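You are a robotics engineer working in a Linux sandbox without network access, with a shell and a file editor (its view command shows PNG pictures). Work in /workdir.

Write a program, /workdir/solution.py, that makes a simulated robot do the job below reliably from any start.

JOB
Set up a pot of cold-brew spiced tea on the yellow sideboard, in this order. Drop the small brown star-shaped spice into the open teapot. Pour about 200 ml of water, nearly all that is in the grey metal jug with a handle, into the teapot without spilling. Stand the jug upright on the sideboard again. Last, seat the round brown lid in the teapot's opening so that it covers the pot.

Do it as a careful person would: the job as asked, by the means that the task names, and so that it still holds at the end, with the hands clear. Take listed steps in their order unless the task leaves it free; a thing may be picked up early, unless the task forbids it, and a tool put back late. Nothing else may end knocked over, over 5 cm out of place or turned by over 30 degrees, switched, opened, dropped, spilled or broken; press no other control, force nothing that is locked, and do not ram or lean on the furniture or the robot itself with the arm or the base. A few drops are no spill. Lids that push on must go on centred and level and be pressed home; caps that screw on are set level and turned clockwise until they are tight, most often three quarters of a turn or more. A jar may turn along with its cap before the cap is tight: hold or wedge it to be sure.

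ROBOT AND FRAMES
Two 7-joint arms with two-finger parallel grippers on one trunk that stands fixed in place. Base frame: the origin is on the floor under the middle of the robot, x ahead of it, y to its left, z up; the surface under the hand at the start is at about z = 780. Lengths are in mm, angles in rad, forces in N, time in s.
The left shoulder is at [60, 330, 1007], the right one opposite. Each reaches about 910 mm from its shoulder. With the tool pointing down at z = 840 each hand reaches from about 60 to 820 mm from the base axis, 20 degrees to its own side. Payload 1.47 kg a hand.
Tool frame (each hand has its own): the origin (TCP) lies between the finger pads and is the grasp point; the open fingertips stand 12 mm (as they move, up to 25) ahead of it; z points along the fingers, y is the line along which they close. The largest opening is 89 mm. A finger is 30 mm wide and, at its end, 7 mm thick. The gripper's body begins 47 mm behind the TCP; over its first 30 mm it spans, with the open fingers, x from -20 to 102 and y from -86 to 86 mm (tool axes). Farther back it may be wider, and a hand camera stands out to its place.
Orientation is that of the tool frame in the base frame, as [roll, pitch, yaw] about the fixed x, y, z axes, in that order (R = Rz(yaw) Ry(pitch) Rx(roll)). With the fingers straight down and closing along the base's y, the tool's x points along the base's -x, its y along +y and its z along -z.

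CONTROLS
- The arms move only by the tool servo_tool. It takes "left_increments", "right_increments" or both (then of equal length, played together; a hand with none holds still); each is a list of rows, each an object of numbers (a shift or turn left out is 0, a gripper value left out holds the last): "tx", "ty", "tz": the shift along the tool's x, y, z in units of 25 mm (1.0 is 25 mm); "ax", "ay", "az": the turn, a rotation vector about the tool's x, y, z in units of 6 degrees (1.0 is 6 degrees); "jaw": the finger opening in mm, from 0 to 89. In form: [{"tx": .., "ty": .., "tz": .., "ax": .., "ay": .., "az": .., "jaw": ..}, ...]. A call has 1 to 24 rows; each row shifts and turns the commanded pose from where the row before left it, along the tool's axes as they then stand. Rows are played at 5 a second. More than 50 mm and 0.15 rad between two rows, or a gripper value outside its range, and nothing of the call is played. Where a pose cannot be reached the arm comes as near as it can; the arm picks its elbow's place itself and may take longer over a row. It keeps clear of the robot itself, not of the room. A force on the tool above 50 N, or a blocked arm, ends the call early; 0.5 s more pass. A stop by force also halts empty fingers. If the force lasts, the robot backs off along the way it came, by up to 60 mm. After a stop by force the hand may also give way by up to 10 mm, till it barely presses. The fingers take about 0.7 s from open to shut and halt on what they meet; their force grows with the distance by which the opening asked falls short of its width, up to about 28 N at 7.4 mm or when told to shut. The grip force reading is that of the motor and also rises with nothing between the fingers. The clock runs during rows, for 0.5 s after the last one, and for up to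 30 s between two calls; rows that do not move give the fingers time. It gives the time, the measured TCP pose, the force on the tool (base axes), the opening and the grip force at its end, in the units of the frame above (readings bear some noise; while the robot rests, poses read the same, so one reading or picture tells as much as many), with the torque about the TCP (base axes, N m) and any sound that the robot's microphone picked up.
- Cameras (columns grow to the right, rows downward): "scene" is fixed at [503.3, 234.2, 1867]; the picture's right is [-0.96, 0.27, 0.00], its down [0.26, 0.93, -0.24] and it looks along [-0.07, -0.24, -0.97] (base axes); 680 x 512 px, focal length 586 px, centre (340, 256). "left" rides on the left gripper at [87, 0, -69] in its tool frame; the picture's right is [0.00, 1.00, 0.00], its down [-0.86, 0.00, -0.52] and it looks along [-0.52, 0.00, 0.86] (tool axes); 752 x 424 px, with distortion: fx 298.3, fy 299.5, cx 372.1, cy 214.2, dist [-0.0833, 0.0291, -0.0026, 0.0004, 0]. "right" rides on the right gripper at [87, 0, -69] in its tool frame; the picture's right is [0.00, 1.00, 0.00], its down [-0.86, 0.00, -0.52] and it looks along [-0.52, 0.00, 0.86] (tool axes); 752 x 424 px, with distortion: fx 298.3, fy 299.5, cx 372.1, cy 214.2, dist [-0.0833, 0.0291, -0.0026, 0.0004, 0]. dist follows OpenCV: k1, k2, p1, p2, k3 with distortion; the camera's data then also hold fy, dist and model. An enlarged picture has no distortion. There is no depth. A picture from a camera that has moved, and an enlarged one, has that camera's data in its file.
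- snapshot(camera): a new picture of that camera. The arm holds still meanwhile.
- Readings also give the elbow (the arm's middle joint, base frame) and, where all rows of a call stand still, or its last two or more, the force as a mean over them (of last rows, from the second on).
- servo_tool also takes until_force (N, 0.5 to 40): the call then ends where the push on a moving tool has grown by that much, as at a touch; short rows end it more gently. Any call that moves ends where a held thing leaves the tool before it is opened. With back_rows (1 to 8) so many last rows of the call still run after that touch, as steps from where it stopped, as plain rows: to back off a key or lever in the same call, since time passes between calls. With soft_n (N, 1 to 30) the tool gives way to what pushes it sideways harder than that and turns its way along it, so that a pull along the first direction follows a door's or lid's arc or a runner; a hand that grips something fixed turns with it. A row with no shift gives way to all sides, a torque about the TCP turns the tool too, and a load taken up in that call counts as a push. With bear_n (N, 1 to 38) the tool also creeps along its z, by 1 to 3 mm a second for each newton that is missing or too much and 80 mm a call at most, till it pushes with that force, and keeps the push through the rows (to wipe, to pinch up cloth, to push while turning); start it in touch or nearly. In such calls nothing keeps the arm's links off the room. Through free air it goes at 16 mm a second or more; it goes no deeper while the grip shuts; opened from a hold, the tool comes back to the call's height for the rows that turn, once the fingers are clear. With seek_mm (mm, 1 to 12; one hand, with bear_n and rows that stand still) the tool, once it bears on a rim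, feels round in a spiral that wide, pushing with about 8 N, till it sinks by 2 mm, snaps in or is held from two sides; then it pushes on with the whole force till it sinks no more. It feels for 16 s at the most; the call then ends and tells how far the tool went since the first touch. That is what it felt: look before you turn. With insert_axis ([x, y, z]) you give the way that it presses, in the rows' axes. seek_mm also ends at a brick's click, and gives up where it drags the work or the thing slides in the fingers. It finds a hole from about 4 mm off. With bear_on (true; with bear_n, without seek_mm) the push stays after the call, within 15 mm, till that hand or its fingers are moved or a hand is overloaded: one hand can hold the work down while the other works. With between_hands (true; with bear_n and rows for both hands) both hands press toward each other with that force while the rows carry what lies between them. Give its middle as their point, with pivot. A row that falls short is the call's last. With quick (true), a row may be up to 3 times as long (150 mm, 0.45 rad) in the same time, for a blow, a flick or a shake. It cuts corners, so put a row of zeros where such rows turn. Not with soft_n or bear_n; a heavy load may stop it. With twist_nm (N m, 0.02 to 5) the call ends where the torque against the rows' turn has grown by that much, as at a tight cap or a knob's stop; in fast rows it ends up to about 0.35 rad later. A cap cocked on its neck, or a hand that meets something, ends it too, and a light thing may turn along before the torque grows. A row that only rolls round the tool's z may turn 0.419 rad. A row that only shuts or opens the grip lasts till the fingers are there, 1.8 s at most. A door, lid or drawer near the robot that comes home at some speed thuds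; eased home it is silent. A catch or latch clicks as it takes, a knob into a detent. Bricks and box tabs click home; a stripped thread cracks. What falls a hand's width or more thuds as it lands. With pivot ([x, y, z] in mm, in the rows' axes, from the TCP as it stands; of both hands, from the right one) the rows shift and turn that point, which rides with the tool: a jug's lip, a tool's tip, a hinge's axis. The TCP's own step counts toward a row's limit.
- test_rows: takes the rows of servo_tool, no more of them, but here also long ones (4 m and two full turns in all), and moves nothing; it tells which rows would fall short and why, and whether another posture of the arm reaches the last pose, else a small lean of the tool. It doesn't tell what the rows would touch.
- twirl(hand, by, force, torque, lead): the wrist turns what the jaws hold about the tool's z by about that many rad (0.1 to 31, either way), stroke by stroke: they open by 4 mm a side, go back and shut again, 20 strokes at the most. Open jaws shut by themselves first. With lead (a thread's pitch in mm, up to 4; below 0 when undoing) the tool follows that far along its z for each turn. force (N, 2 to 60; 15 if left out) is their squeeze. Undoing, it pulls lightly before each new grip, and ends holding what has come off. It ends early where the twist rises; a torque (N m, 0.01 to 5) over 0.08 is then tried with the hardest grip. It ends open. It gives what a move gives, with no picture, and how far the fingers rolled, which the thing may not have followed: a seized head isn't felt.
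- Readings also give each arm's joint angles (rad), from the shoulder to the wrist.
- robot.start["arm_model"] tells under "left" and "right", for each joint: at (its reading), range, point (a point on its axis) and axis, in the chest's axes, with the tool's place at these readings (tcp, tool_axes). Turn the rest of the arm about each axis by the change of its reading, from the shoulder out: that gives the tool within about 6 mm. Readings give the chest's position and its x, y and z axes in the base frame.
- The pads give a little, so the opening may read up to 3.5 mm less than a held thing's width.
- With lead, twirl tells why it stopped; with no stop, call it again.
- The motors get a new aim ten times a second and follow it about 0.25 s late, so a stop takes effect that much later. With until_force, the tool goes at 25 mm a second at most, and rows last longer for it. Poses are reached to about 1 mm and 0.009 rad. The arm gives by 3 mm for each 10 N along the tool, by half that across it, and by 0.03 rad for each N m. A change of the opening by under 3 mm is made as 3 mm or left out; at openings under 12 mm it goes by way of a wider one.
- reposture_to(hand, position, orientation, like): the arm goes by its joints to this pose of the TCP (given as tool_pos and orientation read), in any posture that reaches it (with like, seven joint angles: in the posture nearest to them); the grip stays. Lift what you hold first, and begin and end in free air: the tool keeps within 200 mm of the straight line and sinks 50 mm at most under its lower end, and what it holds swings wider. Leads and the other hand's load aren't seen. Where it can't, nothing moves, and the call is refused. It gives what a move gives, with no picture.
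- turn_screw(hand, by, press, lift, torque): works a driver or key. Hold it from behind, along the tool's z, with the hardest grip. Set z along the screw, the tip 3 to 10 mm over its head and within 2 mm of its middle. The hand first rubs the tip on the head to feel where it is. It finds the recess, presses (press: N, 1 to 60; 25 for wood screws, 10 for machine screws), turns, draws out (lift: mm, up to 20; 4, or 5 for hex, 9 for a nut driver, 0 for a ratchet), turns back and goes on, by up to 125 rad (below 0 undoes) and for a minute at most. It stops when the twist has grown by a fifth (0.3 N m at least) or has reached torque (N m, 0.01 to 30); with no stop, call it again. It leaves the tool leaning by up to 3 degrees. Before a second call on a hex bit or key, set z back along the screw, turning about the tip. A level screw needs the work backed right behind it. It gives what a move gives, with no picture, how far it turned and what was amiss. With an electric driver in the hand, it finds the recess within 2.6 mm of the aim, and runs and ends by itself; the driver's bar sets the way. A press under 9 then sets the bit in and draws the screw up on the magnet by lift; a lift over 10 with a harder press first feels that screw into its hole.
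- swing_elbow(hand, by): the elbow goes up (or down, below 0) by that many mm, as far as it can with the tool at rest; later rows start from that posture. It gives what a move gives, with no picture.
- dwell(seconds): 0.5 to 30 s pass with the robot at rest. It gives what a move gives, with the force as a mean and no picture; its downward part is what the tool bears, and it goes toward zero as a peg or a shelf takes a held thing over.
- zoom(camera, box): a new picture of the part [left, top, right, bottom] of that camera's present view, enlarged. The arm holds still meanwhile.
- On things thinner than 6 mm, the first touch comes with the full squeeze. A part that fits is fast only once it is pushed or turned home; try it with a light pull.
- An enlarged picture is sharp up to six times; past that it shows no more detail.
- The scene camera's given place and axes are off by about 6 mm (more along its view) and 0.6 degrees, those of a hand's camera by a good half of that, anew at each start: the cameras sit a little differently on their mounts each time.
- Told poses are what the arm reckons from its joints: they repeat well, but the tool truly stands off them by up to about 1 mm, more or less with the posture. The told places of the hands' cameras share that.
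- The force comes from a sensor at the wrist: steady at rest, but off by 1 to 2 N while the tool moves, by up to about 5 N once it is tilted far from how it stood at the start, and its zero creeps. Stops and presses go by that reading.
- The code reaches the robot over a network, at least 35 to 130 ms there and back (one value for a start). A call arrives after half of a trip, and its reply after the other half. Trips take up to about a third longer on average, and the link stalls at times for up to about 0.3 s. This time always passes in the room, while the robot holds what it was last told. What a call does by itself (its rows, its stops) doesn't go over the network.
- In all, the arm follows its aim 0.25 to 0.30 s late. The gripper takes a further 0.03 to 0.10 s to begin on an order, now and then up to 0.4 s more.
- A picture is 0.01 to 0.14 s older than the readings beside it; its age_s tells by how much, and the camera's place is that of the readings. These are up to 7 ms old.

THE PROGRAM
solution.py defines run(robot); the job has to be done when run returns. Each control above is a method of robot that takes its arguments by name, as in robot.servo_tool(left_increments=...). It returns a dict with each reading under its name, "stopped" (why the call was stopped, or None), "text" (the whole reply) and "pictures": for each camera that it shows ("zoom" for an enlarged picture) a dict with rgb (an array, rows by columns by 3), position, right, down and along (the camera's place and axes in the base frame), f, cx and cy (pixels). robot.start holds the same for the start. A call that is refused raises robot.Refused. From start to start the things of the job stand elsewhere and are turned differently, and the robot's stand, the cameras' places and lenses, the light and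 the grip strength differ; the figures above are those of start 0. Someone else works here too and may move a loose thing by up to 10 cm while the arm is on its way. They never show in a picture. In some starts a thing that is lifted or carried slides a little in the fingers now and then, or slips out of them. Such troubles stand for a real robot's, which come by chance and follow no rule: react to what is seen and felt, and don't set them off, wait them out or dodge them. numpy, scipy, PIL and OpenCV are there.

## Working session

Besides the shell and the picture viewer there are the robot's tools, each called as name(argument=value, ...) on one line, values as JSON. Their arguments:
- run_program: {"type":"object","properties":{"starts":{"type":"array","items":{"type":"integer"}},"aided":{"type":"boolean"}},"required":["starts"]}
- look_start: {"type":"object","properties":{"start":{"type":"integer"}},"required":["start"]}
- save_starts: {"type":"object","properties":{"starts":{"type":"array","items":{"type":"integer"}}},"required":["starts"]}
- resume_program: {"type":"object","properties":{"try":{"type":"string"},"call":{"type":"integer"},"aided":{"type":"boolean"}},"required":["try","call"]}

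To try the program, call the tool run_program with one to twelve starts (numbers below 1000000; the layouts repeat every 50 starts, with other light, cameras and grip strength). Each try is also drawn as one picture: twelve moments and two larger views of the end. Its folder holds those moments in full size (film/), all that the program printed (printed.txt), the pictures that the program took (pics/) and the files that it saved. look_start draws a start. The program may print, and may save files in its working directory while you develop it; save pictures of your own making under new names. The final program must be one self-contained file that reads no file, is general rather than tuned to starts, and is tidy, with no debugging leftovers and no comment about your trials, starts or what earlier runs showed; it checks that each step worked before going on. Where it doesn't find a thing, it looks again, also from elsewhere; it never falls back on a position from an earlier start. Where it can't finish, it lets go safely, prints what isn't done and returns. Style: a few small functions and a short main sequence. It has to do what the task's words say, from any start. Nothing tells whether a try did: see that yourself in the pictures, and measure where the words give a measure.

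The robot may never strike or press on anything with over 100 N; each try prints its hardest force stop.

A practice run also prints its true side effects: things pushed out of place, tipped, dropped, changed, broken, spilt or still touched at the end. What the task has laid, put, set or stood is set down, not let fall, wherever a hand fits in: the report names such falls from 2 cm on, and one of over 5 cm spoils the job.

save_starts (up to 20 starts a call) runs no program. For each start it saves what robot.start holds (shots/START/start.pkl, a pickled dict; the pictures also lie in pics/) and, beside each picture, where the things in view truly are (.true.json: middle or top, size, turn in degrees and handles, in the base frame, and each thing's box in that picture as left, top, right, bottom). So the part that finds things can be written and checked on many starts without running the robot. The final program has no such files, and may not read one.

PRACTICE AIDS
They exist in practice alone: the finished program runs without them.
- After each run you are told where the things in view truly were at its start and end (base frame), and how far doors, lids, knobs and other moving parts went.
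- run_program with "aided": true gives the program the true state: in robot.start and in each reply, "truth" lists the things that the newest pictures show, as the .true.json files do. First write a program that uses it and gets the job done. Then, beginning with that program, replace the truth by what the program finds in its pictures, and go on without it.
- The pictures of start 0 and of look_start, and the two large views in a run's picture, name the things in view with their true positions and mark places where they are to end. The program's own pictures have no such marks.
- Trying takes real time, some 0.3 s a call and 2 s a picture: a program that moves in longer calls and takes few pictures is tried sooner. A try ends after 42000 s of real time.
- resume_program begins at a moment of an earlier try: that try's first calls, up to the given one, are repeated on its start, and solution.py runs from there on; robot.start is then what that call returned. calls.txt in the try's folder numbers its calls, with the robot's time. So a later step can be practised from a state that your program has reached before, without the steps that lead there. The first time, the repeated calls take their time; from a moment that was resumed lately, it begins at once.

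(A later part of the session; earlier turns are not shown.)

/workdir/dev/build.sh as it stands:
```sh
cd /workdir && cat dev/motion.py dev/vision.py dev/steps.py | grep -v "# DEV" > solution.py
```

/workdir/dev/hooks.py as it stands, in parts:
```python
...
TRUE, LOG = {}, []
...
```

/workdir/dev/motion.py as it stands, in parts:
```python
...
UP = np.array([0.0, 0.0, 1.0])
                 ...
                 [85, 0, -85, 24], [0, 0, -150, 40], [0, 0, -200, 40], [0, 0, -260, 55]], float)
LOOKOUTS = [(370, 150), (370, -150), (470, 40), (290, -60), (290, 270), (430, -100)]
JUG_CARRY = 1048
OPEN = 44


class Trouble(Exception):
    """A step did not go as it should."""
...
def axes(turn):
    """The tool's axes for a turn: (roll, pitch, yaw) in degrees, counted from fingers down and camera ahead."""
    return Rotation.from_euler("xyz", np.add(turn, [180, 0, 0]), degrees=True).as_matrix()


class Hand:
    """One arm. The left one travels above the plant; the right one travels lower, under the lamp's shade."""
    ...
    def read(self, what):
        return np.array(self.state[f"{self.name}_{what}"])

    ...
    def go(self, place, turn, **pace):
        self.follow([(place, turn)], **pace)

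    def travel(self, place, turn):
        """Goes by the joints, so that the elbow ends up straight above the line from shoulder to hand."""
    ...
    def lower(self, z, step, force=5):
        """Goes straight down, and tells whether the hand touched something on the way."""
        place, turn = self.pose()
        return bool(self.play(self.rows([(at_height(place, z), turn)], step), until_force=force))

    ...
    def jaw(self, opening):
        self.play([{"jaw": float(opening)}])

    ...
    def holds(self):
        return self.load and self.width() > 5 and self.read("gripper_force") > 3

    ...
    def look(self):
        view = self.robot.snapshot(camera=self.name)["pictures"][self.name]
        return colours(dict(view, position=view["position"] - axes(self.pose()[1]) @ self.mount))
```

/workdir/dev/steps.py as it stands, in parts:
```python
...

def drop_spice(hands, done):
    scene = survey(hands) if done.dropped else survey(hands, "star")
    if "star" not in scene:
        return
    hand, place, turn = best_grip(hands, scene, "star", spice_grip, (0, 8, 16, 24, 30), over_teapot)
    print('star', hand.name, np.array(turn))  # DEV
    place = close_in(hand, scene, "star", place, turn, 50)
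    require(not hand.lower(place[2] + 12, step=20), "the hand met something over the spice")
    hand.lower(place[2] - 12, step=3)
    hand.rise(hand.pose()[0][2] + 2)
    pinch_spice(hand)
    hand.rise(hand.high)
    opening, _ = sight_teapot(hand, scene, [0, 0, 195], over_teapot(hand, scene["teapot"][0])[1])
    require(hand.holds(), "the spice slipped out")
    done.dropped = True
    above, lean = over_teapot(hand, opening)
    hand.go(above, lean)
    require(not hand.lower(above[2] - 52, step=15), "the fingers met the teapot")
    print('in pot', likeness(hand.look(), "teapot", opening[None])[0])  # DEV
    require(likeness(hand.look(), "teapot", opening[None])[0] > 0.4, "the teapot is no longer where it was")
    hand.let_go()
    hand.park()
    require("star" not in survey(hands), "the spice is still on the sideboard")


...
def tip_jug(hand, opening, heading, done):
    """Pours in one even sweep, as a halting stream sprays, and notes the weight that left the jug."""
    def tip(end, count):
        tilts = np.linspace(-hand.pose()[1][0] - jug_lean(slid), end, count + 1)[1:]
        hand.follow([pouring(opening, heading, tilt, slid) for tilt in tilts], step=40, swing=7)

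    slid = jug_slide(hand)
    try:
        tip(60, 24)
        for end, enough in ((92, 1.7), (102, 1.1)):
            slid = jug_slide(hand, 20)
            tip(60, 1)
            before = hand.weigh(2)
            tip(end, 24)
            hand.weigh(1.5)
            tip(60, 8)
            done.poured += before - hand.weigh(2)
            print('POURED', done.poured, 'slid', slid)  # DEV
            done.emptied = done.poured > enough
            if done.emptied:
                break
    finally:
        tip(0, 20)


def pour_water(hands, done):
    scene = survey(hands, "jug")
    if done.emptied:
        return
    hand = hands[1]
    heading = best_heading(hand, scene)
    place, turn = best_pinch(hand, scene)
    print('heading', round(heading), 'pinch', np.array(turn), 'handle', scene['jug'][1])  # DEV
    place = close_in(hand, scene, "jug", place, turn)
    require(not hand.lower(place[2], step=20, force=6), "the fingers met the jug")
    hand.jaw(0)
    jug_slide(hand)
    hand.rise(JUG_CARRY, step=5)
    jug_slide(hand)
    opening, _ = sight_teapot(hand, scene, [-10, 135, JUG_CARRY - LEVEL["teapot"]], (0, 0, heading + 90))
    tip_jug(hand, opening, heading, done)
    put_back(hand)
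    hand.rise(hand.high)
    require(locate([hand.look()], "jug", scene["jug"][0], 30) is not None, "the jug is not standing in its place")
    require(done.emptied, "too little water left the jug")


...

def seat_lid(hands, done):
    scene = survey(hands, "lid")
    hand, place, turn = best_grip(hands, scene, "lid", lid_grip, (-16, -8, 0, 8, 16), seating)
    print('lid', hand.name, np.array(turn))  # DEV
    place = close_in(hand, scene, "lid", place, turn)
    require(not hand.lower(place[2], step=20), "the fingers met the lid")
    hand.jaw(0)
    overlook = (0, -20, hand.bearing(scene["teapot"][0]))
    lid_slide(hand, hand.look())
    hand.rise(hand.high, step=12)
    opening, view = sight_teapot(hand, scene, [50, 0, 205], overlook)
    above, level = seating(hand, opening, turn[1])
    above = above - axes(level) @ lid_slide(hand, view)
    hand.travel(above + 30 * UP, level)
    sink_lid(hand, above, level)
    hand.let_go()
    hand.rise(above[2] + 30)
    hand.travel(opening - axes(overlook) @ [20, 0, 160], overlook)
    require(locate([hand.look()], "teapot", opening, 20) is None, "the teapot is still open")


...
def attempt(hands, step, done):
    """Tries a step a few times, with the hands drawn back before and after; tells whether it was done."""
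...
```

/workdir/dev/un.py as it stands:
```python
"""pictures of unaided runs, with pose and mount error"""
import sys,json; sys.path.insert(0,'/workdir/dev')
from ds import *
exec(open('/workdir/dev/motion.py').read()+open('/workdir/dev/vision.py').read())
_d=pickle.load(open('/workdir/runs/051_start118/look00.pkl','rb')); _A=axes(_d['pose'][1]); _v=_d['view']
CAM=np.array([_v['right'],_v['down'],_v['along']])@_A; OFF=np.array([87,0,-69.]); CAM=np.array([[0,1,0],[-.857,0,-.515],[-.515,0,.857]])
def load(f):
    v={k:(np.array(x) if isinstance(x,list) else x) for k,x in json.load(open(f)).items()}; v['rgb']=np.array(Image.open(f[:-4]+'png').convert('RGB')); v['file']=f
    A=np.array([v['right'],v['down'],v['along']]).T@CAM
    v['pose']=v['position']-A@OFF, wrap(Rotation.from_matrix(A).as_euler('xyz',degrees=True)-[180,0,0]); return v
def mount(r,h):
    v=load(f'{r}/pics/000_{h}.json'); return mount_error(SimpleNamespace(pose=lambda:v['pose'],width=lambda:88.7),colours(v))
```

View /tmp/b.png

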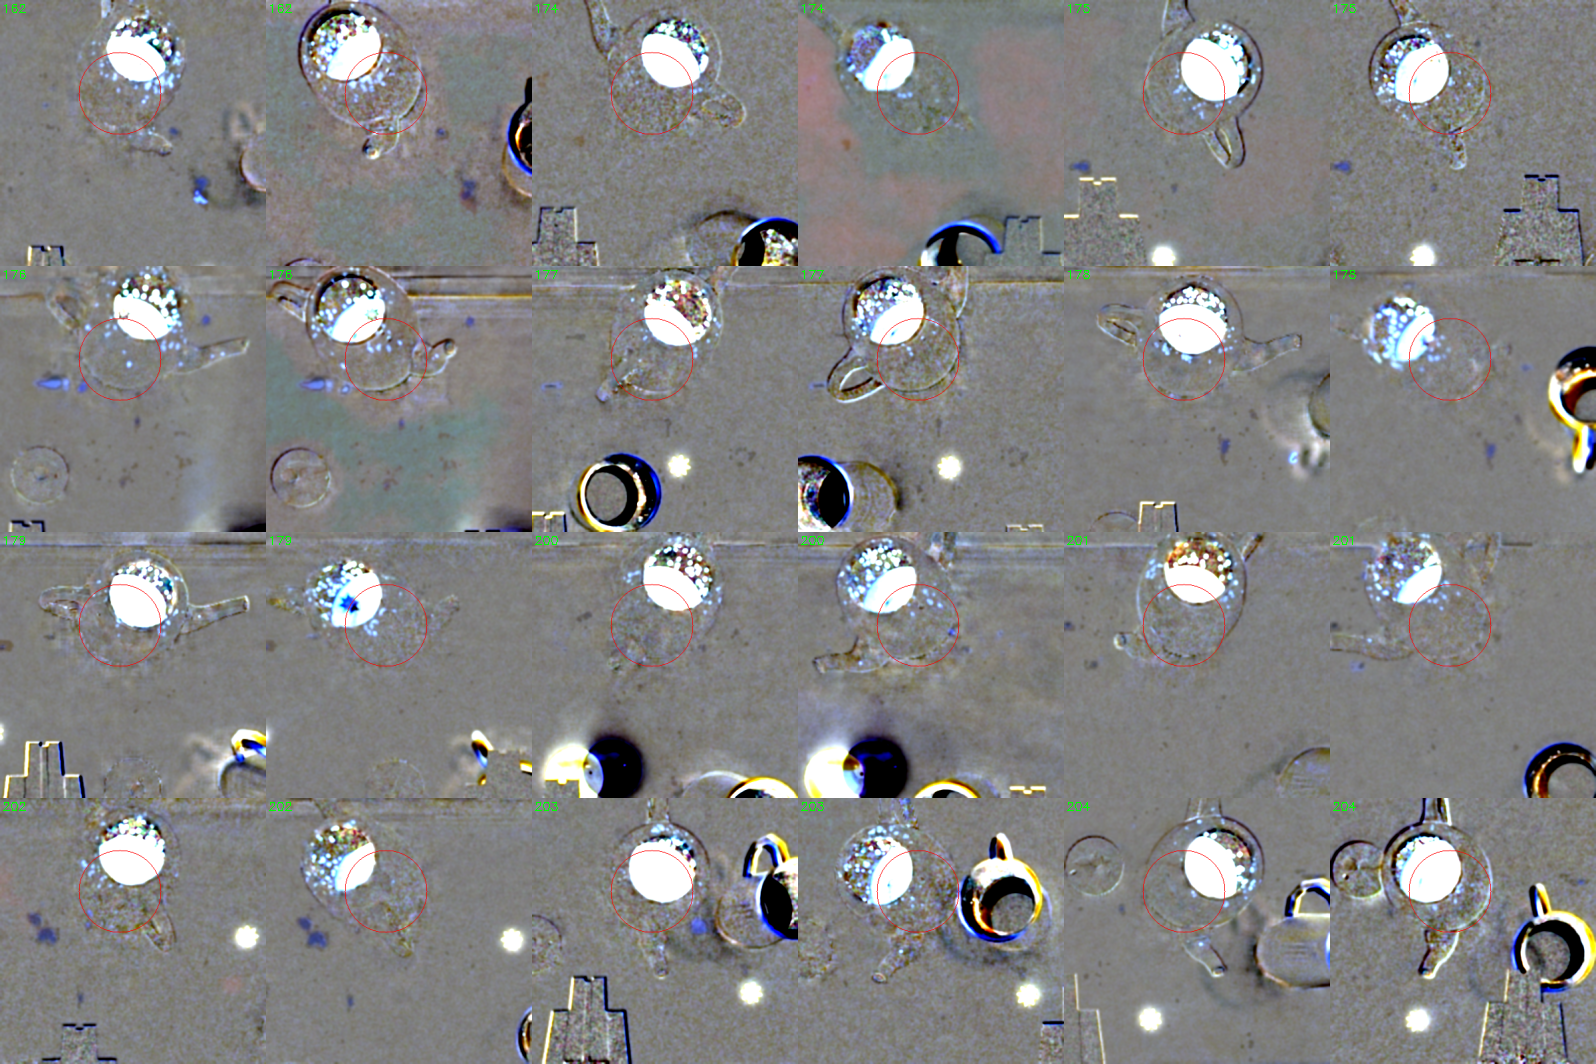

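```bash
cd /workdir && python3 - <<'E'
def rep(f,a,b):
    s=open(f).read(); assert s.count(a)==1,a; open(f,'w').write(s.replace(a,b))
rep('dev/motion.py','''LOOKOUTS = [''','''# Where a hand stands to look over the sideboard.
LOOKOUTS = [''')
rep('dev/motion.py','''JUG_CARRY = 1048
OPEN = 44
''','''# How far the jug is tipped, in degrees, and the loss of weight, in N, from which it then counts as emptied.
SWEEPS = [(92, 1.7), (102, 1.1)]
JUG_CARRY = 1048  # height of the hand at which the jug's foot clears the teapot
OPEN = 44  # finger opening for taking and letting go
''')
rep('dev/steps.py','in ((92, 1.7), (102, 1.1)):','in SWEEPS:')
rep('dev/steps.py','''def drop_spice(hands, done):
''','''def drop_spice(hands, done):
    """Pinches the spice off the sideboard and lets it go inside the teapot's opening."""
''')
rep('dev/steps.py','''def pour_water(hands, done):
''','''def pour_water(hands, done):
    """Takes the jug by its wall, empties it into the teapot and stands it back in its place."""
''')
rep('dev/steps.py','''def seat_lid(hands, done):
''','''def seat_lid(hands, done):
    """Takes the lid by its knob and sinks it into the teapot's opening."""
''')
E
sh dev/build.sh; python3 -c "import ast;ast.parse(open('/workdir/solution.py').read())"; awk 'length>120' solution.py; sed -n 1,30p solution.py; cp solution.py dev/final_v2.py
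```

```text
"""Sets up cold-brew tea: spice into the teapot, water after it, jug back on the sideboard, lid on the pot."""
from types import SimpleNamespace

import cv2
import numpy as np
from scipy.ndimage import gaussian_filter1d
from scipy.spatial.transform import Rotation

UP = np.array([0.0, 0.0, 1.0])
# Height at which each thing is seen: the spice's top, the lid's edge, the openings, the leaves, the lamp's foot.
LEVEL = dict(star=786, lid=790, teapot=893, jug=921, plant=950, lamp=790)
# Each thing as upright cylinders: (distance along its handle, radius, top).
BULK = dict(star=[], lid=[(0, 43, 820)], plant=[(0, 72, 1000)], lamp=[(0, 68, 830), (0, 50, 1600)],
            jug=[(0, 50, 921), (62, 12, 902), (85, 12, 895)],
            teapot=[(0, 70, 885), (0, 45, 899)] + [(out, 18, 899) for out in (-115, -88, 88, 115)])
# The hand as balls in the tool frame: (x, y, z, radius).
HAND = np.array([[0, 22, 12, 14], [0, -22, 12, 14], [0, 38, -25, 16], [0, -38, -25, 16], [0, 52, -68, 20],
                 [0, -52, -68, 20], [0, 15, -90, 38], [0, -15, -90, 38], [-40, 0, -110, 20], [50, 0, -95, 22],
                 [85, 0, -85, 24], [0, 0, -150, 40], [0, 0, -200, 40], [0, 0, -260, 55]], float)
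# Where a hand stands to look over the sideboard.
LOOKOUTS = [(370, 150), (370, -150), (470, 40), (290, -60), (290, 270), (430, -100)]
# How far the jug is tipped, in degrees, and the loss of weight, in N, from which it then counts as emptied.
SWEEPS = [(92, 1.7), (102, 1.1)]
JUG_CARRY = 1048  # height of the hand at which the jug's foot clears the teapot
OPEN = 44  # finger opening for taking and letting go


class Trouble(Exception):
    """A step did not go as it should."""
```

run_program(starts=[30,31,32,33,34,35,36,37,38,39])

```text
start 30: the program ran to its end; ended at 236 s after 130 calls; force stops 0; side effects: none; picture: runs/055_start30/film.png
truly, at the start (base frame, mm): star anise middle [403.0, 209.0, 784.0], turned 87.0 degrees; teapot middle [670.0, -73.0, 839.0], turned 142.0 degrees; pewter jug middle [423.0, -66.0, 850.0], turned 167.0 degrees; yellow sideboard top top [555.0, 305.0, 780.0], turned -90.0 degrees; teapot lid middle [575.0, 150.0, 800.0], turned 97.0 degrees; parsley plant middle [500.0, 330.0, 889.0], turned -90.0 degrees; right buffet lamp middle [560.0, -370.0, 1180.0], turned 180.0 degrees
truly, at the end (base frame, mm): teapot middle [670.0, -73.0, 839.0], turned 142.0 degrees; pewter jug middle [425.0, -71.0, 850.0], turned 167.0 degrees; yellow sideboard top top [555.0, 305.0, 780.0], turned -90.0 degrees; teapot lid middle [666.0, -72.0, 909.0], turned 69.0 degrees; parsley plant middle [500.0, 330.0, 889.0], turned -90.0 degrees; right buffet lamp middle [560.0, -370.0, 1180.0], turned 180.0 degrees; yellow sideboard ring drawer middle [461.0, -232.0, 664.0], slid to 0.0 (shut 0.0, open 323.0)
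truly, parts that move: yellow sideboard ring drawer slides from 0 (shut) to 323 (open) mm: 0 at the start, 0 to 0 on the way, 0 at the end

start 31: the program ran to its end; ended at 231 s after 131 calls; force stops 0; side effects: none; picture: runs/055_start31/film.png
truly, at the start (base frame, mm): star anise middle [425.0, 83.0, 784.0], turned -109.0 degrees; teapot middle [601.0, 64.0, 839.0], turned -179.0 degrees; pewter jug middle [383.0, -108.0, 850.0], turned -26.0 degrees; yellow sideboard top top [505.0, 305.0, 780.0], turned -90.0 degrees; teapot lid middle [304.0, 267.0, 800.0], turned -158.0 degrees; parsley plant middle [450.0, 330.0, 889.0], turned -90.0 degrees
truly, at the end (base frame, mm): teapot middle [601.0, 64.0, 839.0], turned -179.0 degrees; pewter jug middle [377.0, -112.0, 850.0], turned -29.0 degrees; yellow sideboard top top [505.0, 305.0, 780.0], turned -90.0 degrees; teapot lid middle [597.0, 64.0, 909.0], turned -78.0 degrees; parsley plant middle [450.0, 330.0, 889.0], turned -90.0 degrees; right buffet lamp middle [510.0, -370.0, 1180.0], turned 180.0 degrees; fruit bowl middle [430.0, 550.0, 816.0], turned -90.0 degrees; yellow sideboard ring drawer middle [411.0, -232.0, 664.0], slid to 0.0 (shut 0.0, open 323.0)
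truly, parts that move: yellow sideboard ring drawer slides from 0 (shut) to 323 (open) mm: 0 at the start, 0 to 0 on the way, 0 at the end

start 32: the program ran to its end; ended at 221 s after 130 calls; force stops 0; side effects: none; picture: runs/055_start32/film.png
truly, at the start (base frame, mm): star anise middle [444.0, -62.0, 784.0], turned -165.0 degrees; teapot middle [518.0, 121.0, 839.0], turned -107.0 degrees; pewter jug middle [303.0, -86.0, 850.0], turned 131.0 degrees; yellow sideboard top top [505.0, 355.0, 780.0], turned -90.0 degrees; teapot lid middle [306.0, 163.0, 800.0], turned -162.0 degrees; right buffet lamp middle [510.0, -320.0, 1180.0], turned 180.0 degrees; parsley plant middle [450.0, 380.0, 889.0], turned -90.0 degrees
truly, at the end (base frame, mm): teapot middle [518.0, 121.0, 839.0], turned -107.0 degrees; pewter jug middle [301.0, -89.0, 850.0], turned 131.0 degrees; yellow sideboard top top [505.0, 355.0, 780.0], turned -90.0 degrees; teapot lid middle [519.0, 119.0, 909.0], turned -153.0 degrees; parsley plant middle [450.0, 380.0, 889.0], turned -90.0 degrees; right buffet lamp middle [510.0, -320.0, 1180.0], turned 180.0 degrees; yellow sideboard ring drawer middle [411.0, -182.0, 664.0], slid to 0.0 (shut 0.0, open 323.0); fruit bowl middle [430.0, 600.0, 816.0], turned -90.0 degrees
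truly, parts that move: yellow sideboard ring drawer slides from 0 (shut) to 323 (open) mm: 0 at the start, 0 to 0 on the way, 0 at the end

start 33: the program ran to its end; ended at 462 s after 246 calls; force stops 0; side effects: none; picture: runs/055_start33/film.png
truly, at the start (base frame, mm): star anise middle [339.0, -85.0, 784.0], turned -63.0 degrees; teapot middle [485.0, -50.0, 839.0], turned -90.0 degrees; pewter jug middle [239.0, -229.0, 850.0], turned -179.0 degrees; yellow sideboard top top [455.0, 305.0, 780.0], turned -90.0 degrees; teapot lid middle [317.0, 138.0, 800.0], turned -75.0 degrees; parsley plant middle [400.0, 330.0, 889.0], turned -90.0 degrees; right buffet lamp middle [460.0, -370.0, 1180.0], turned 180.0 degrees
truly, at the end (base frame, mm): teapot middle [485.0, -50.0, 839.0], turned -90.0 degrees; pewter jug middle [243.0, -230.0, 850.0], turned -179.0 degrees; yellow sideboard top top [455.0, 305.0, 780.0], turned -90.0 degrees; teapot lid middle [486.0, -55.0, 909.0], turned -90.0 degrees; parsley plant middle [400.0, 330.0, 889.0], turned -90.0 degrees; right buffet lamp middle [460.0, -370.0, 1180.0], turned 180.0 degrees; fruit bowl middle [380.0, 550.0, 816.0], turned -90.0 degrees
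Trouble: the lid did not meet the teapot
Trouble: the teapot was not found
Trouble: the teapot was not found
Trouble: the teapot was not found
Trouble: the teapot was not found
Trouble: the teapot was not found
Not done: seating the lid

start 34: the program ran to its end; ended at 219 s after 130 calls; force stops 0; side effects: none; picture: runs/055_start34/film.png
truly, at the start (base frame, mm): star anise middle [272.0, 22.0, 784.0], turned -163.0 degrees; teapot middle [483.0, 115.0, 839.0], turned 122.0 degrees; pewter jug middle [240.0, -252.0, 850.0], turned 86.0 degrees; yellow sideboard top top [455.0, 355.0, 780.0], turned -90.0 degrees; teapot lid middle [256.0, 286.0, 800.0], turned -77.0 degrees; parsley plant middle [400.0, 380.0, 889.0], turned -90.0 degrees; right buffet lamp middle [460.0, -320.0, 1180.0], turned 180.0 degrees; fruit bowl middle [380.0, 600.0, 816.0], turned -90.0 degrees
truly, at the end (base frame, mm): teapot middle [483.0, 115.0, 839.0], turned 122.0 degrees; pewter jug middle [241.0, -258.0, 850.0], turned 86.0 degrees; yellow sideboard top top [455.0, 355.0, 780.0], turned -90.0 degrees; teapot lid middle [482.0, 119.0, 909.0], turned -28.0 degrees; right buffet lamp middle [460.0, -320.0, 1180.0], turned 180.0 degrees; parsley plant middle [400.0, 380.0, 889.0], turned -90.0 degrees; fruit bowl middle [380.0, 600.0, 816.0], turned -90.0 degrees

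start 35: the program ran to its end; ended at 237 s after 131 calls; force stops 0; side effects: none; picture: runs/055_start35/film.png
truly, at the start (base frame, mm): star anise middle [360.0, 14.0, 784.0], turned 127.0 degrees; teapot middle [640.0, -19.0, 839.0], turned -131.0 degrees; pewter jug middle [395.0, -149.0, 850.0], turned 100.0 degrees; yellow sideboard top top [555.0, 305.0, 780.0], turned -90.0 degrees; teapot lid middle [356.0, 196.0, 800.0], turned -131.0 degrees; right buffet lamp middle [560.0, -370.0, 1180.0], turned 180.0 degrees; parsley plant middle [500.0, 330.0, 889.0], turned -90.0 degrees
truly, at the end (base frame, mm): teapot middle [640.0, -19.0, 839.0], turned -131.0 degrees; pewter jug middle [392.0, -156.0, 850.0], turned 102.0 degrees; yellow sideboard top top [555.0, 305.0, 780.0], turned -90.0 degrees; teapot lid middle [637.0, -23.0, 909.0], turned -137.0 degrees; parsley plant middle [500.0, 330.0, 889.0], turned -90.0 degrees; right buffet lamp middle [560.0, -370.0, 1180.0], turned 180.0 degrees; fruit bowl middle [480.0, 550.0, 816.0], turned -90.0 degrees; yellow sideboard ring drawer middle [461.0, -232.0, 664.0], slid to 0.0 (shut 0.0, open 323.0)
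truly, parts that move: yellow sideboard ring drawer slides from 0 (shut) to 323 (open) mm: 0 at the start, 0 to 0 on the way, 0 at the end

start 36: the program ran to its end; ended at 244 s after 130 calls; force stops 0; side effects: none; picture: runs/055_start36/film.png
truly, at the start (base frame, mm): star anise middle [330.0, 90.0, 784.0], turned 81.0 degrees; teapot middle [506.0, 20.0, 839.0], turned 0.0 degrees; pewter jug middle [560.0, -147.0, 850.0], turned 153.0 degrees; yellow sideboard top top [505.0, 305.0, 780.0], turned -90.0 degrees; teapot lid middle [290.0, 354.0, 800.0], turned 58.0 degrees; parsley plant middle [450.0, 330.0, 889.0], turned -90.0 degrees; right buffet lamp middle [510.0, -370.0, 1180.0], turned 180.0 degrees
truly, at the end (base frame, mm): teapot middle [506.0, 20.0, 839.0], turned 0.0 degrees; pewter jug middle [559.0, -151.0, 850.0], turned 151.0 degrees; yellow sideboard top top [505.0, 305.0, 780.0], turned -90.0 degrees; teapot lid middle [510.0, 20.0, 909.0], turned -103.0 degrees; parsley plant middle [450.0, 330.0, 889.0], turned -90.0 degrees; right buffet lamp middle [510.0, -370.0, 1180.0], turned 180.0 degrees; fruit bowl middle [430.0, 550.0, 816.0], turned -90.0 degrees; yellow sideboard ring drawer middle [411.0, -232.0, 664.0], slid to 0.0 (shut 0.0, open 323.0)
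truly, parts that move: yellow sideboard ring drawer slides from 0 (shut) to 323 (open) mm: 0 at the start, 0 to 0 on the way, 0 at the end; yellow sideboard linen drawer slides from 0 (shut) to 323 (open) mm: 0 at the start, 0 to 0 on the way, 0 at the end

start 37: the program ran to its end; ended at 275 s after 157 calls; force stops 0; side effects: none; picture: runs/055_start37/film.png
truly, at the start (base frame, mm): star anise middle [341.0, 33.0, 784.0], turned -178.0 degrees; teapot middle [669.0, -38.0, 839.0], turned -144.0 degrees; pewter jug middle [354.0, -62.0, 850.0], turned 9.0 degrees; yellow sideboard top top [555.0, 305.0, 780.0], turned -90.0 degrees; teapot lid middle [417.0, 172.0, 800.0], turned 118.0 degrees; right buffet lamp middle [560.0, -370.0, 1180.0], turned -180.0 degrees; parsley plant middle [500.0, 330.0, 889.0], turned -90.0 degrees
truly, at the end (base frame, mm): teapot middle [669.0, -38.0, 839.0], turned -144.0 degrees; pewter jug middle [345.0, -59.0, 850.0], turned 17.0 degrees; yellow sideboard top top [555.0, 305.0, 780.0], turned -90.0 degrees; teapot lid middle [665.0, -41.0, 909.0], turned 103.0 degrees; parsley plant middle [500.0, 330.0, 889.0], turned -90.0 degrees; right buffet lamp middle [560.0, -370.0, 1180.0], turned -180.0 degrees; fruit bowl middle [480.0, 550.0, 816.0], turned -90.0 degrees; yellow sideboard ring drawer middle [461.0, -232.0, 664.0], slid to 0.0 (shut 0.0, open 323.0)
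truly, parts that move: yellow sideboard ring drawer slides from 0 (shut) to 323 (open) mm: 0 at the start, 0 to 0 on the way, 0 at the end
Trouble: stopped in row 6 (left hand): the held thing left the tool; the commanded pose is now the measured one

start 38: the program ran to its end; ended at 267 s after 155 calls; force stops 0; side effects: none; picture: runs/055_start38/film.png
truly, at the start (base frame, mm): star anise middle [250.0, -25.0, 784.0], turned 157.0 degrees; teapot middle [456.0, 20.0, 839.0], turned 0.0 degrees; pewter jug middle [373.0, -145.0, 850.0], turned -16.0 degrees; yellow sideboard top top [455.0, 305.0, 780.0], turned -90.0 degrees; teapot lid middle [450.0, 180.0, 800.0], turned -84.0 degrees; parsley plant middle [400.0, 330.0, 889.0], turned -90.0 degrees; right buffet lamp middle [460.0, -370.0, 1180.0], turned 180.0 degrees
truly, at the end (base frame, mm): teapot middle [456.0, 20.0, 839.0], turned 0.0 degrees; pewter jug middle [367.0, -143.0, 850.0], turned -18.0 degrees; yellow sideboard top top [455.0, 305.0, 780.0], turned -90.0 degrees; teapot lid middle [461.0, 19.0, 909.0], turned -136.0 degrees; parsley plant middle [400.0, 330.0, 889.0], turned -90.0 degrees; right buffet lamp middle [460.0, -370.0, 1180.0], turned 180.0 degrees; fruit bowl middle [380.0, 550.0, 816.0], turned -90.0 degrees
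truly, parts that move: yellow sideboard ring drawer slides from 0 (shut) to 323 (open) mm: 0 at the start, 0 to 0 on the way, 0 at the end; yellow sideboard linen drawer slides from 0 (shut) to 323 (open) mm: 0 at the start, 0 to 0 on the way, 0 at the end
Trouble: the lid is not square in the fingers

start 39: the program ran to its end; ended at 231 s after 131 calls; force stops 0; side effects: none; picture: runs/055_start39/film.png
truly, at the start (base frame, mm): star anise middle [393.0, 152.0, 784.0], turned -144.0 degrees; teapot middle [583.0, 170.0, 839.0], turned -86.0 degrees; pewter jug middle [494.0, -70.0, 850.0], turned -44.0 degrees; yellow sideboard top top [505.0, 355.0, 780.0], turned -90.0 degrees; teapot lid middle [302.0, 383.0, 800.0], turned -11.0 degrees; parsley plant middle [450.0, 380.0, 889.0], turned -90.0 degrees; right buffet lamp middle [510.0, -320.0, 1180.0], turned -180.0 degrees
truly, at the end (base frame, mm): teapot middle [582.0, 169.0, 839.0], turned -86.0 degrees; pewter jug middle [486.0, -71.0, 850.0], turned -46.0 degrees; yellow sideboard top top [505.0, 355.0, 780.0], turned -90.0 degrees; teapot lid middle [585.0, 164.0, 909.0], turned -179.0 degrees; parsley plant middle [450.0, 380.0, 889.0], turned -90.0 degrees; right buffet lamp middle [510.0, -320.0, 1180.0], turned -180.0 degrees; yellow sideboard ring drawer middle [411.0, -182.0, 664.0], slid to 0.0 (shut 0.0, open 323.0); fruit bowl middle [430.0, 600.0, 816.0], turned -90.0 degrees
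truly, parts that move: yellow sideboard ring drawer slides from 0 (shut) to 323 (open) mm: 0 at the start, 0 to 0 on the way, 0 at the end; yellow sideboard linen drawer slides from 0 (shut) to 323 (open) mm: 0 at the start, 0 to 0 on the way, 0 at the end
```

```bash
cd /workdir && sed -n 110,135p runs/055_start33/calls.txt | tr '\n' ';'; cat > /tmp/t.py <<'E'
exec(open('/workdir/dev/un.py').read())
r='/workdir/runs/055_start33'
print(mount(r,'left'),mount(r,'right'))
for f in sorted(glob.glob(r+'/pics/1[3-7]*.json')):
    v=load(f); print(f[-14:],v['pose'][0].round(),v['pose'][1].round())
E
python3 /tmp/t.py
```

```text
110 197.5 s servo_tool;111 197.7 s snapshot;112 198.7 s servo_tool;113 202.4 s servo_tool;114 202.6 s snapshot;115 203.5 s servo_tool;116 207.2 s servo_tool;117 208.7 s servo_tool;118 208.8 s snapshot;119 213.6 s servo_tool;120 215.0 s reposture_to;121 215.2 s snapshot;122 217.2 s reposture_to;123 218.2 s servo_tool;124 218.8 s servo_tool;125 220.3 s servo_tool;126 223.2 s reposture_to;127 224.1 s servo_tool;128 226.6 s reposture_to;129 226.8 s snapshot;130 229.4 s reposture_to;131 231.7 s servo_tool;132 233.7 s reposture_to;133 233.8 s snapshot;134 235.7 s reposture_to;135 238.0 s servo_tool;[-4.75 -2.75  4.5 ] [ 1.   -0.5   3.25]
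132_right.json [ 215. -254. 1039.] [ -0. -20.  26.]
/138_left.json [319. 133. 981.] [  0.  -0. -37.]
/141_left.json [318. 138. 905.] [ -0.  -0. -38.]
/146_left.json [319. 137. 830.] [  0.  -0. -38.]
/149_left.json [ 401.   25. 1069.] [  0. -20. -42.]
/158_left.json [ 369.  151. 1170.] [ -0. -35.   0.]
163_right.json [ 370. -150. 1170.] [ -0. -35.   0.]
/167_left.json [ 469.   41. 1170.] [  0. -35.   0.]
172_right.json [ 289.  -60. 1169.] [ -0. -35.   0.]
/176_left.json [ 290.  270. 1170.] [  0. -35.   0.]
```

View /workdir/runs/055_start33/film.png

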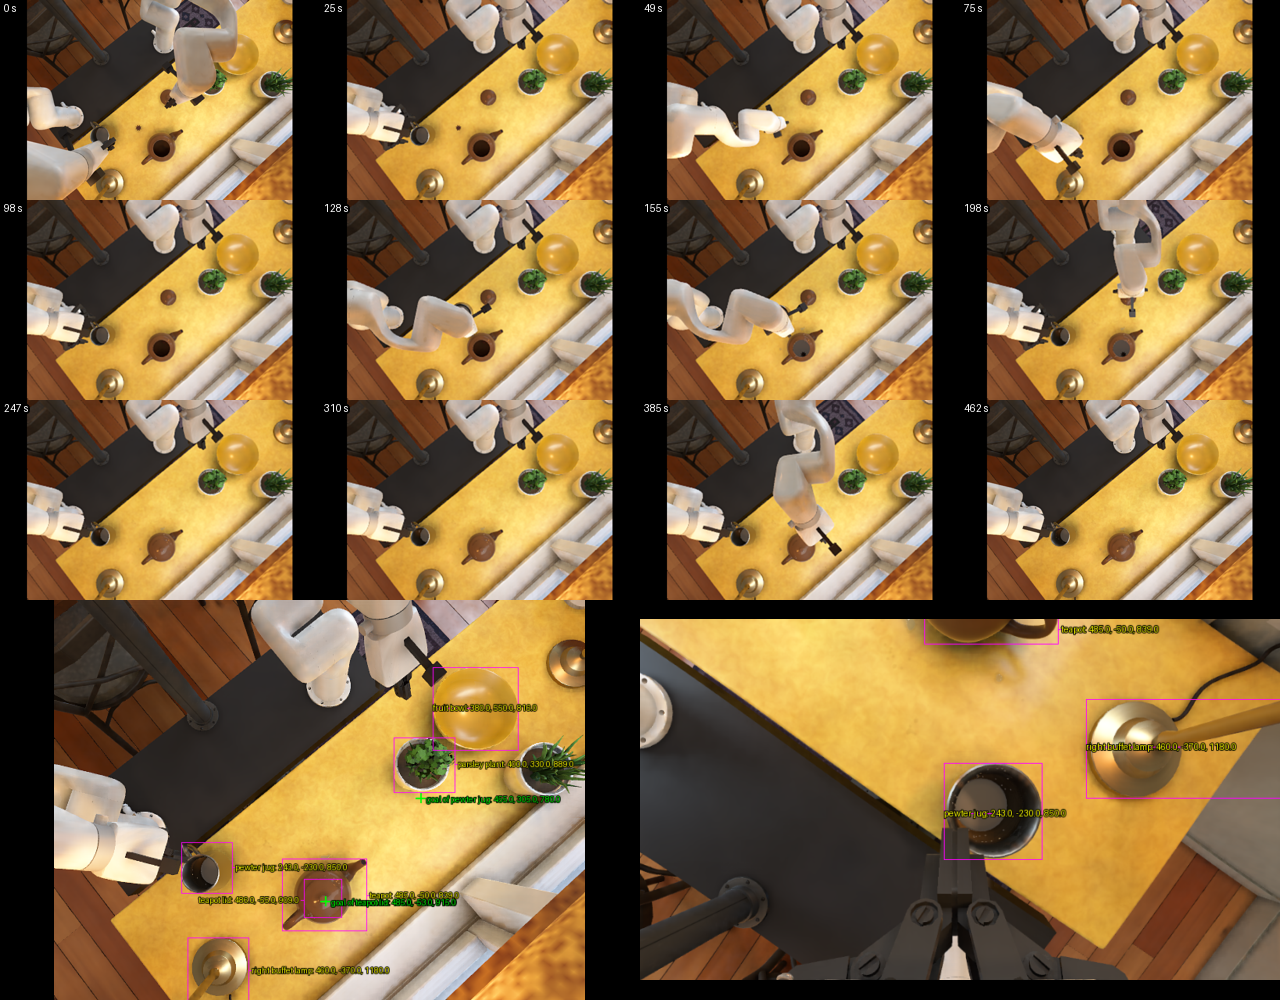

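```bash
cd /workdir && python3 - <<'E'
def rep(f,a,b):
    s=open(f).read(); assert s.count(a)==1,a; open(f,'w').write(s.replace(a,b))
rep('dev/steps.py','''    hand.travel(above + 30 * UP, level)
    sink_lid(hand, above, level)
''','''    try:
        hand.travel(above + 30 * UP, level)
        sink_lid(hand, above, level)
    except Trouble:
        retake_lid(hand, above, level)
        raise
''')
rep('dev/steps.py','''def seat_lid(hands, done):
''','''def retake_lid(hand, above, turn):
    """A lid that slipped out over the teapot may lie askew on it, so it is taken up again."""
    if not hand.holds():
        hand.go(above, turn)
        hand.jaw(70)
        hand.lower(above[2] - 40, step=5)
        hand.jaw(0)


def seat_lid(hands, done):
''')
E
cat > dev/exp_drop.py <<'E'

_sink = sink_lid
DROPS = [(9, 0), (0, 9), (-9, 0), (0, 0)]
def sink_lid(hand, above, turn):
    if DROPS:
        d = DROPS.pop(0)
        hand.go(above - 22 * UP + axes(turn) @ [*d, 0], turn); hand.jaw(30); hand.go(above, turn); hand.jaw(0)
        hand.look(); print('dropped', d, TRUE['lid'][0] - TRUE['teapot'][0], TRUE['lid'][2])
        raise Trouble('staged')
    _sink(hand, above, turn)
def run(robot):
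    hands = [Hand(robot, "left"), Hand(robot, "right")]
    print(attempt(hands, seat_lid, None))
E
cat dev/motion.py dev/vision.py dev/steps.py dev/hooks.py dev/exp_drop.py > solution.py
```

```text
(no output)
```

run_program(starts=[233,224,229], aided=true)

```text
start 233: the program ran to its end; ended at 382 s after 235 calls; force stops 0; side effects: none; picture: runs/056_start233/film.png
truly, at the start (base frame, mm): star anise middle [339.0, -85.0, 784.0], turned -63.0 degrees; teapot middle [485.0, -50.0, 839.0], turned -90.0 degrees; pewter jug middle [239.0, -229.0, 850.0], turned -179.0 degrees; yellow sideboard top top [455.0, 305.0, 780.0], turned -90.0 degrees; teapot lid middle [317.0, 138.0, 800.0], turned -75.0 degrees; right buffet lamp middle [460.0, -370.0, 1180.0], turned 180.0 degrees; parsley plant middle [400.0, 330.0, 889.0], turned -90.0 degrees
truly, at the end (base frame, mm): star anise middle [339.0, -85.0, 784.0], turned -63.0 degrees; teapot middle [485.0, -50.0, 839.0], turned -90.0 degrees; pewter jug middle [239.0, -229.0, 850.0], turned -179.0 degrees; yellow sideboard top top [455.0, 305.0, 780.0], turned -90.0 degrees; teapot lid middle [486.0, -54.0, 909.0], turned -88.0 degrees; parsley plant middle [400.0, 330.0, 889.0], turned -90.0 degrees; right buffet lamp middle [460.0, -370.0, 1180.0], turned 180.0 degrees; fruit bowl middle [380.0, 550.0, 816.0], turned -90.0 degrees; yellow sideboard ring drawer middle [361.0, -232.0, 664.0], slid to 0.0 (shut 0.0, open 323.0); yellow sideboard linen drawer middle [362.0, 305.0, 664.0], slid to 0.0 (shut 0.0, open 323.0)
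truly, parts that move: yellow sideboard linen drawer slides from 0 (shut) to 323 (open) mm: 0 at the start, 0 to 0 on the way, 0 at the end; yellow sideboard ring drawer slides from 0 (shut) to 323 (open) mm: 0 at the start, 0 to 0 on the way, 0 at the end
3.4 -0.1 39.2] tilt 20 turn [  0.1 -19.8] w 19.5 t 50.1
lid fit [-1.5  0.5  2. ] 0.7595437
   [held] lid [ 3.2  0.4 81.1] tilt 11 turn [0.1 0. ] w 0.0 t 56.5
dropped (9, 0) [ 2.  -2.3  1. ] 11
put back [1.5 0.1 4.8] [-0.1  0.2 -0.8]
Trouble: staged
   [truth] lid [487. -56. 900.] -> [318. 138. 790.] yaw -78.0 -80.0 tilt 0 t 81.7
   [survey] 3 star 4 lid 6 teapot 1/-1d jug 3/1d plant 13 lamp 4
lid left [  0.    0.  -36.9]
lid fit [-1.8  0.1  2. ] 0.7567184
   [stop] 114.5 stopped in row 6 (left hand): the held thing left the tool; the commanded pose is now the measured one
Trouble: stopped in row 6 (left hand): the held thing left the tool; the commanded pose is now the measured one
   [survey] 3 star 3 lid 7 teapot 1/-1d jug 3/1d plant 9 lamp 4
lid left [  0.    0.  -37.1]
lid fit [-1.8  0.1  1.5] 0.7705721
   [held] lid [-5.  -0.1 38.8] tilt 20 turn [  0.2 -20.2] w 19.2 t 158.2
lid fit [-3.2 -0.1  2.5] 0.77303994
   [held] lid [-1.4  0.9 81.3] tilt 8 turn [-0.1  0.1] w 0.0 t 164.2
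dropped (0, 9) [-1.  -1.3  1. ] 8
put back [-0.1 -0.4  1.8] [ 0.   0.  -0.3]
Trouble: staged
   [truth] lid [484. -55. 900.] -> [316. 138. 790.] yaw -83.0 -81.0 tilt 0 t 189.6
   [survey] 3 star 3 lid 6 teapot 1/-1d jug 4/1d plant 9 lamp 3
lid left [  0.    0.  -37.1]
lid fit [-1.4 -0.2  2. ] 0.76773566
   [held] lid [-4.3 -0.6 40.4] tilt 20 turn [ -0.2 -19.9] w 19.2 t 228.2
lid fit [-1.8  0.1  2. ] 0.7605571
   [held] lid [-5.2 -1.5 79.6] tilt 18 turn [-0.   0.1] w 0.0 t 234.5
dropped (-9, 0) [-3.   3.7  2. ] 18
put back [ 0.9 -0.7  9.8] [ 0.   0.3 -0.8]
Trouble: staged
   [truth] lid [482. -50. 901.] -> [309. 140. 790.] yaw -85.0 -76.0 tilt 0 t 259.7
   [survey] 3 star 3 lid 6 teapot 2/0d jug 3/1d plant 11 lamp 4
lid left [  0.    0.  -37.5]
lid fit [-0.7 -0.1  2. ] 0.76657283
   [held] lid [-3.6 -0.  39.4] tilt 18 turn [ -0.1 -19.9] w 19.2 t 298.0
lid fit [-1.8  0.1  1. ] 0.7574961
   [held] lid [ 0.4 -4.7 80.4] tilt 0 turn [0.  0.1] w 0.0 t 304.3
dropped (0, 0) [3.  1.7 0. ] 0
put back [ 0.9 -0.9  5.8] [-0.4  0.4  0.2]
Trouble: staged
   [truth] lid [488. -52. 899.] -> [309. 139. 790.] yaw -87.0 -83.0 tilt 0 t 329.2
   [survey] 3 star 4 lid 6 teapot 2/0d jug 3/1d plant 12 lamp 3
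lid left [  0.    0.  -37.6]
lid fit [-1.1  0.2  2. ] 0.7708767
   [held] lid [-3.7  0.1 38.4] tilt 20 turn [  0. -20.] w 19.2 t 368.8
lid fit [-1.5  0.5  2. ] 0.78344405
seat -2.7999999999999545 [0.  0.  0.4]
   [truth] lid [ 407.   17. 1032.] -> [486. -54. 899.] yaw -89.0 -88.0 tilt 0 t 378.4
True

start 224: the program ran to its end; ended at 357 s after 211 calls; force stops 0; side effects: none; picture: runs/056_start224/film.png
truly, at the start (base frame, mm): star anise middle [378.0, 225.0, 784.0], turned -69.0 degrees; teapot middle [573.0, 26.0, 839.0], turned -125.0 degrees; pewter jug middle [315.0, -63.0, 850.0], turned 146.0 degrees; yellow sideboard top top [505.0, 305.0, 780.0], turned -90.0 degrees; teapot lid middle [312.0, 333.0, 800.0], turned 176.0 degrees; parsley plant middle [450.0, 330.0, 889.0], turned -90.0 degrees; right buffet lamp middle [510.0, -370.0, 1180.0], turned 180.0 degrees
truly, at the end (base frame, mm): star anise middle [378.0, 225.0, 784.0], turned -69.0 degrees; teapot middle [573.0, 25.0, 839.0], turned -125.0 degrees; pewter jug middle [315.0, -63.0, 850.0], turned 146.0 degrees; yellow sideboard top top [505.0, 305.0, 780.0], turned -90.0 degrees; teapot lid middle [574.0, 23.0, 909.0], turned 104.0 degrees; parsley plant middle [450.0, 330.0, 889.0], turned -90.0 degrees; right buffet lamp middle [510.0, -370.0, 1180.0], turned 180.0 degrees; fruit bowl middle [430.0, 550.0, 816.0], turned -90.0 degrees; yellow sideboard ring drawer middle [411.0, -232.0, 664.0], slid to 0.0 (shut 0.0, open 323.0)
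truly, parts that move: yellow sideboard ring drawer slides from 0 (shut) to 323 (open) mm: 0 at the start, 0 to 0 on the way, 0 at the end; yellow sideboard linen drawer slides from 0 (shut) to 323 (open) mm: 0 at the start, 0 to 0 on the way, 0 at the end
   [survey] 3 star 5 lid 5 teapot 2/-1d jug 3/-2d plant 7 lamp 7
lid left [   0.     8.  -135.2]
lid fit [-0.2  0.4  1. ] 0.70228577
   [held] lid [-0.4 -1.4 39. ] tilt 28 turn [ -0.1 -20.2] w 19.6 t 54.4
lid fit [ 0.   0.7 -0. ] 0.7453435
   [held] lid [15.1 -1.4 76.5] tilt 11 turn [-0.   7.9] w 0.0 t 60.9
dropped (9, 0) [ 3.1 -2.   1. ] 11
Trouble: stopped (left hand): the held thing left the tool; the commanded pose is now the measured one
   [truth] lid [574.  21. 900.] -> [261. 361. 790.] yaw -77.0 -177.0 tilt 0 t 77.1
   [survey] 3 star 5 lid 5 teapot 2/-1d jug 3/-1d plant 7 lamp 8
lid left [ 0.   8.  37.7]
lid fit [0.5 0.3 0.9] 0.7133667
   [held] lid [-0.2 -1.1 39.2] tilt 28 turn [ -0. -20.] w 19.6 t 115.0
lid fit [ 0.4  0.3 -0.1] 0.77122146
   [held] lid [10.6  3.6 76.5] tilt 16 turn [-0.1  8.2] w 0.0 t 121.7
dropped (0, 9) [-3.9 -4.   2. ] 16
put back [ 0.3 -0.2  0.8] [-0.5 -0.5  0.6]
Trouble: staged
   [truth] lid [567.  19. 901.] -> [262. 361. 790.] yaw 115.0 174.0 tilt 0 t 147.8
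   [survey] 3 star 5 lid 5 teapot 3/0d jug 3/-1d plant 13 lamp 7
lid left [ 0.   8.  37.8]
lid fit [ 1.9 -0.3 -1.3] 0.7043597
   [held] lid [ 0.5 -0.9 42.2] tilt 24 turn [ -0.  -19.8] w 19.2 t 187.1
lid fit [-0.   0.4  2. ] 0.7052316
   [held] lid [10.4 -1.4 80.4] tilt 7 turn [0.1 7.8] w 0.0 t 195.5
dropped (-9, 0) [-1.8 -0.   1. ] 7
put back [-1.7 -0.1  4.9] [-0.1 -0.3  1. ]
Trouble: staged
   [truth] lid [569.  23. 900.] -> [260. 361. 790.] yaw 105.0 173.0 tilt 0 t 221.6
   [survey] 3 star 5 lid 5 teapot 3/0d jug 3/-1d plant 8 lamp 7
lid left [ 0.   8.  37.9]
lid fit [ 1.6  0.1 -1.2] 0.7212469
   [held] lid [ 0.8 -1.5 43.1] tilt 26 turn [ -0.  -20.1] w 19.2 t 261.5
lid fit [1.5 0.2 2.8] 0.75668883
   [held] lid [10.6 -2.4 80.9] tilt 7 turn [0. 8.] w 0.0 t 268.0
dropped (0, 0) [-1.8  1.   1. ] 7
put back [-0.1 -0.1  7.4] [-0.8  0.   1.4]
Trouble: staged
   [truth] lid [569.  24. 900.] -> [262. 361. 790.] yaw 104.0 173.0 tilt 0 t 294.7
   [survey] 3 star 5 lid 5 teapot 5/1d jug 3/-1d plant 6 lamp 7
lid left [ 0.   8.  37.9]
lid fit [ 1.3 -0.2 -1.2] 0.7147987
   [held] lid [-2.4 -1.2 46.6] tilt 18 turn [  0.1 -20. ] w 19.2 t 333.6
lid fit [-4.2 -0.1  6.1] 0.60902715
seat 4.755710900134886 [-1.2 -0.4 -1.1]
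seat 4.955710900134818 [-0.6 -0.4 -0.3]
seat 1.355710900134909 [-0.8 -0.3  0.5]
   [truth] lid [ 478.   76. 1024.] -> [574.  23. 899.] yaw 102.0 104.0 tilt 0 t 353.8
True

start 229: the program ran to its end; ended at 349 s after 209 calls; force stops 0; side effects: none; picture: runs/056_start229/film.png
truly, at the start (base frame, mm): star anise middle [394.0, 222.0, 784.0], turned -72.0 degrees; teapot middle [559.0, 26.0, 839.0], turned 85.0 degrees; pewter jug middle [341.0, -149.0, 850.0], turned 34.0 degrees; yellow sideboard top top [455.0, 305.0, 780.0], turned -90.0 degrees; teapot lid middle [313.0, 12.0, 800.0], turned 139.0 degrees; parsley plant middle [400.0, 330.0, 889.0], turned -90.0 degrees; right buffet lamp middle [460.0, -370.0, 1180.0], turned 180.0 degrees
truly, at the end (base frame, mm): star anise middle [394.0, 222.0, 784.0], turned -72.0 degrees; teapot middle [559.0, 27.0, 839.0], turned 85.0 degrees; pewter jug middle [341.0, -149.0, 850.0], turned 34.0 degrees; yellow sideboard top top [455.0, 305.0, 780.0], turned -90.0 degrees; teapot lid middle [558.0, 31.0, 909.0], turned 164.0 degrees; parsley plant middle [400.0, 330.0, 889.0], turned -90.0 degrees; right buffet lamp middle [460.0, -370.0, 1180.0], turned 180.0 degrees; fruit bowl middle [380.0, 550.0, 816.0], turned -90.0 degrees
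   [survey] 3 star 1 lid 1 teapot 0/0d jug 4/0d plant 13 lamp 1
lid right [ 0.   0.  53.5]
lid fit [-0.7 -0.1  0.5] 0.7322941
   [held] lid [-4.2  0.1 39.6] tilt 20 turn [ -0.  -20.1] w 19.5 t 46.4
lid fit [-1.8  0.1  1.5] 0.7909004
   [held] lid [ 2.2  0.7 79.8] tilt 11 turn [-0.1 -0.2] w 0.0 t 53.0
dropped (9, 0) [2.7 2.3 1. ] 11
put back [1.3 0.  5.9] [-0.5 -0.1 -0.4]
Trouble: staged
   [truth] lid [562.  32. 900.] -> [315.  15. 790.] yaw 118.0 132.0 tilt 0 t 78.1
   [survey] 3 star 1 lid 2 teapot 1/0d jug 2/0d plant 12 lamp 2
lid left [  0.    0.  -50.8]
lid fit [-0.7  0.1 -0.5] 0.79917616
   [held] lid [-4.5  0.2 39.3] tilt 20 turn [ -0.2 -19.8] w 20.1 t 117.6
lid fit [-1.1 -0.2  0. ] 0.8159278
   [held] lid [-0.5  5.8 78.1] tilt 14 turn [0.3 0.2] w 0.0 t 123.9
dropped (0, 9) [-2.3 -4.7  2. ] 14
put back [ 0.2 -1.2 -0.7] [-0.4 -0.2 -0.2]
Trouble: staged
   [truth] lid [556.  26. 901.] -> [315.  15. 790.] yaw 151.0 134.0 tilt 0 t 149.7
   [survey] 3 star 1 lid 1 teapot 0/0d jug 2/0d plant 13 lamp 1
lid left [  0.    0.  -50.8]
lid fit [-0.4 -0.3 -0.5] 0.8048281
   [held] lid [-4.6 -0.  39. ] tilt 20 turn [ -0.  -19.8] w 19.5 t 189.9
lid fit [-0.4 -0.3 -1. ] 0.822218
   [held] lid [-4.   0.6 77.8] tilt 11 turn [0.1 0. ] w 0.0 t 196.2
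dropped (-9, 0) [-3.3  1.3  1. ] 11
put back [-0.3 -0.6  4.5] [ 0.1 -0.3 -0.4]
Trouble: staged
   [truth] lid [556.  32. 900.] -> [314.  19. 790.] yaw 162.0 143.0 tilt 0 t 221.5
   [survey] 3 star 1 lid 1 teapot 0/0d jug 2/0d plant 13 lamp 2
lid left [  0.    0.  -50.6]
lid fit [-0.  0.  1.] 0.80135506
   [held] lid [-3.7 -0.5 39.7] tilt 20 turn [ -0.  -20.1] w 19.1 t 261.8
lid fit [-0.7  0.1  1.5] 0.81106144
   [held] lid [ 1.7  2.2 81.3] tilt 0 turn [ 0.  -0.2] w 0.0 t 269.7
dropped (0, 0) [ 1.7 -1.7  0. ] 0
put back [-0.1  0.   1.5] [-0.2 -0.4  1.1]
Trouble: staged
   [truth] lid [561.  29. 899.] -> [316.  17. 790.] yaw 164.0 144.0 tilt 0 t 295.6
   [survey] 3 star 1 lid 2 teapot 1/0d jug 2/0d plant 13 lamp 1
lid left [  0.    0.  -50.5]
lid fit [-0.4 -0.3  0.5] 0.79582626
   [held] lid [-3.8 -0.6 39.5] tilt 20 turn [  0.1 -20.1] w 19.1 t 335.8
lid fit [-0.7  0.1  0.5] 0.8074778
seat -0.3999999999998636 [ 0.1 -0.7  0.4]
   [truth] lid [ 468.   86. 1030.] -> [558.  31. 899.] yaw 165.0 164.0 tilt 0 t 345.4
True
```

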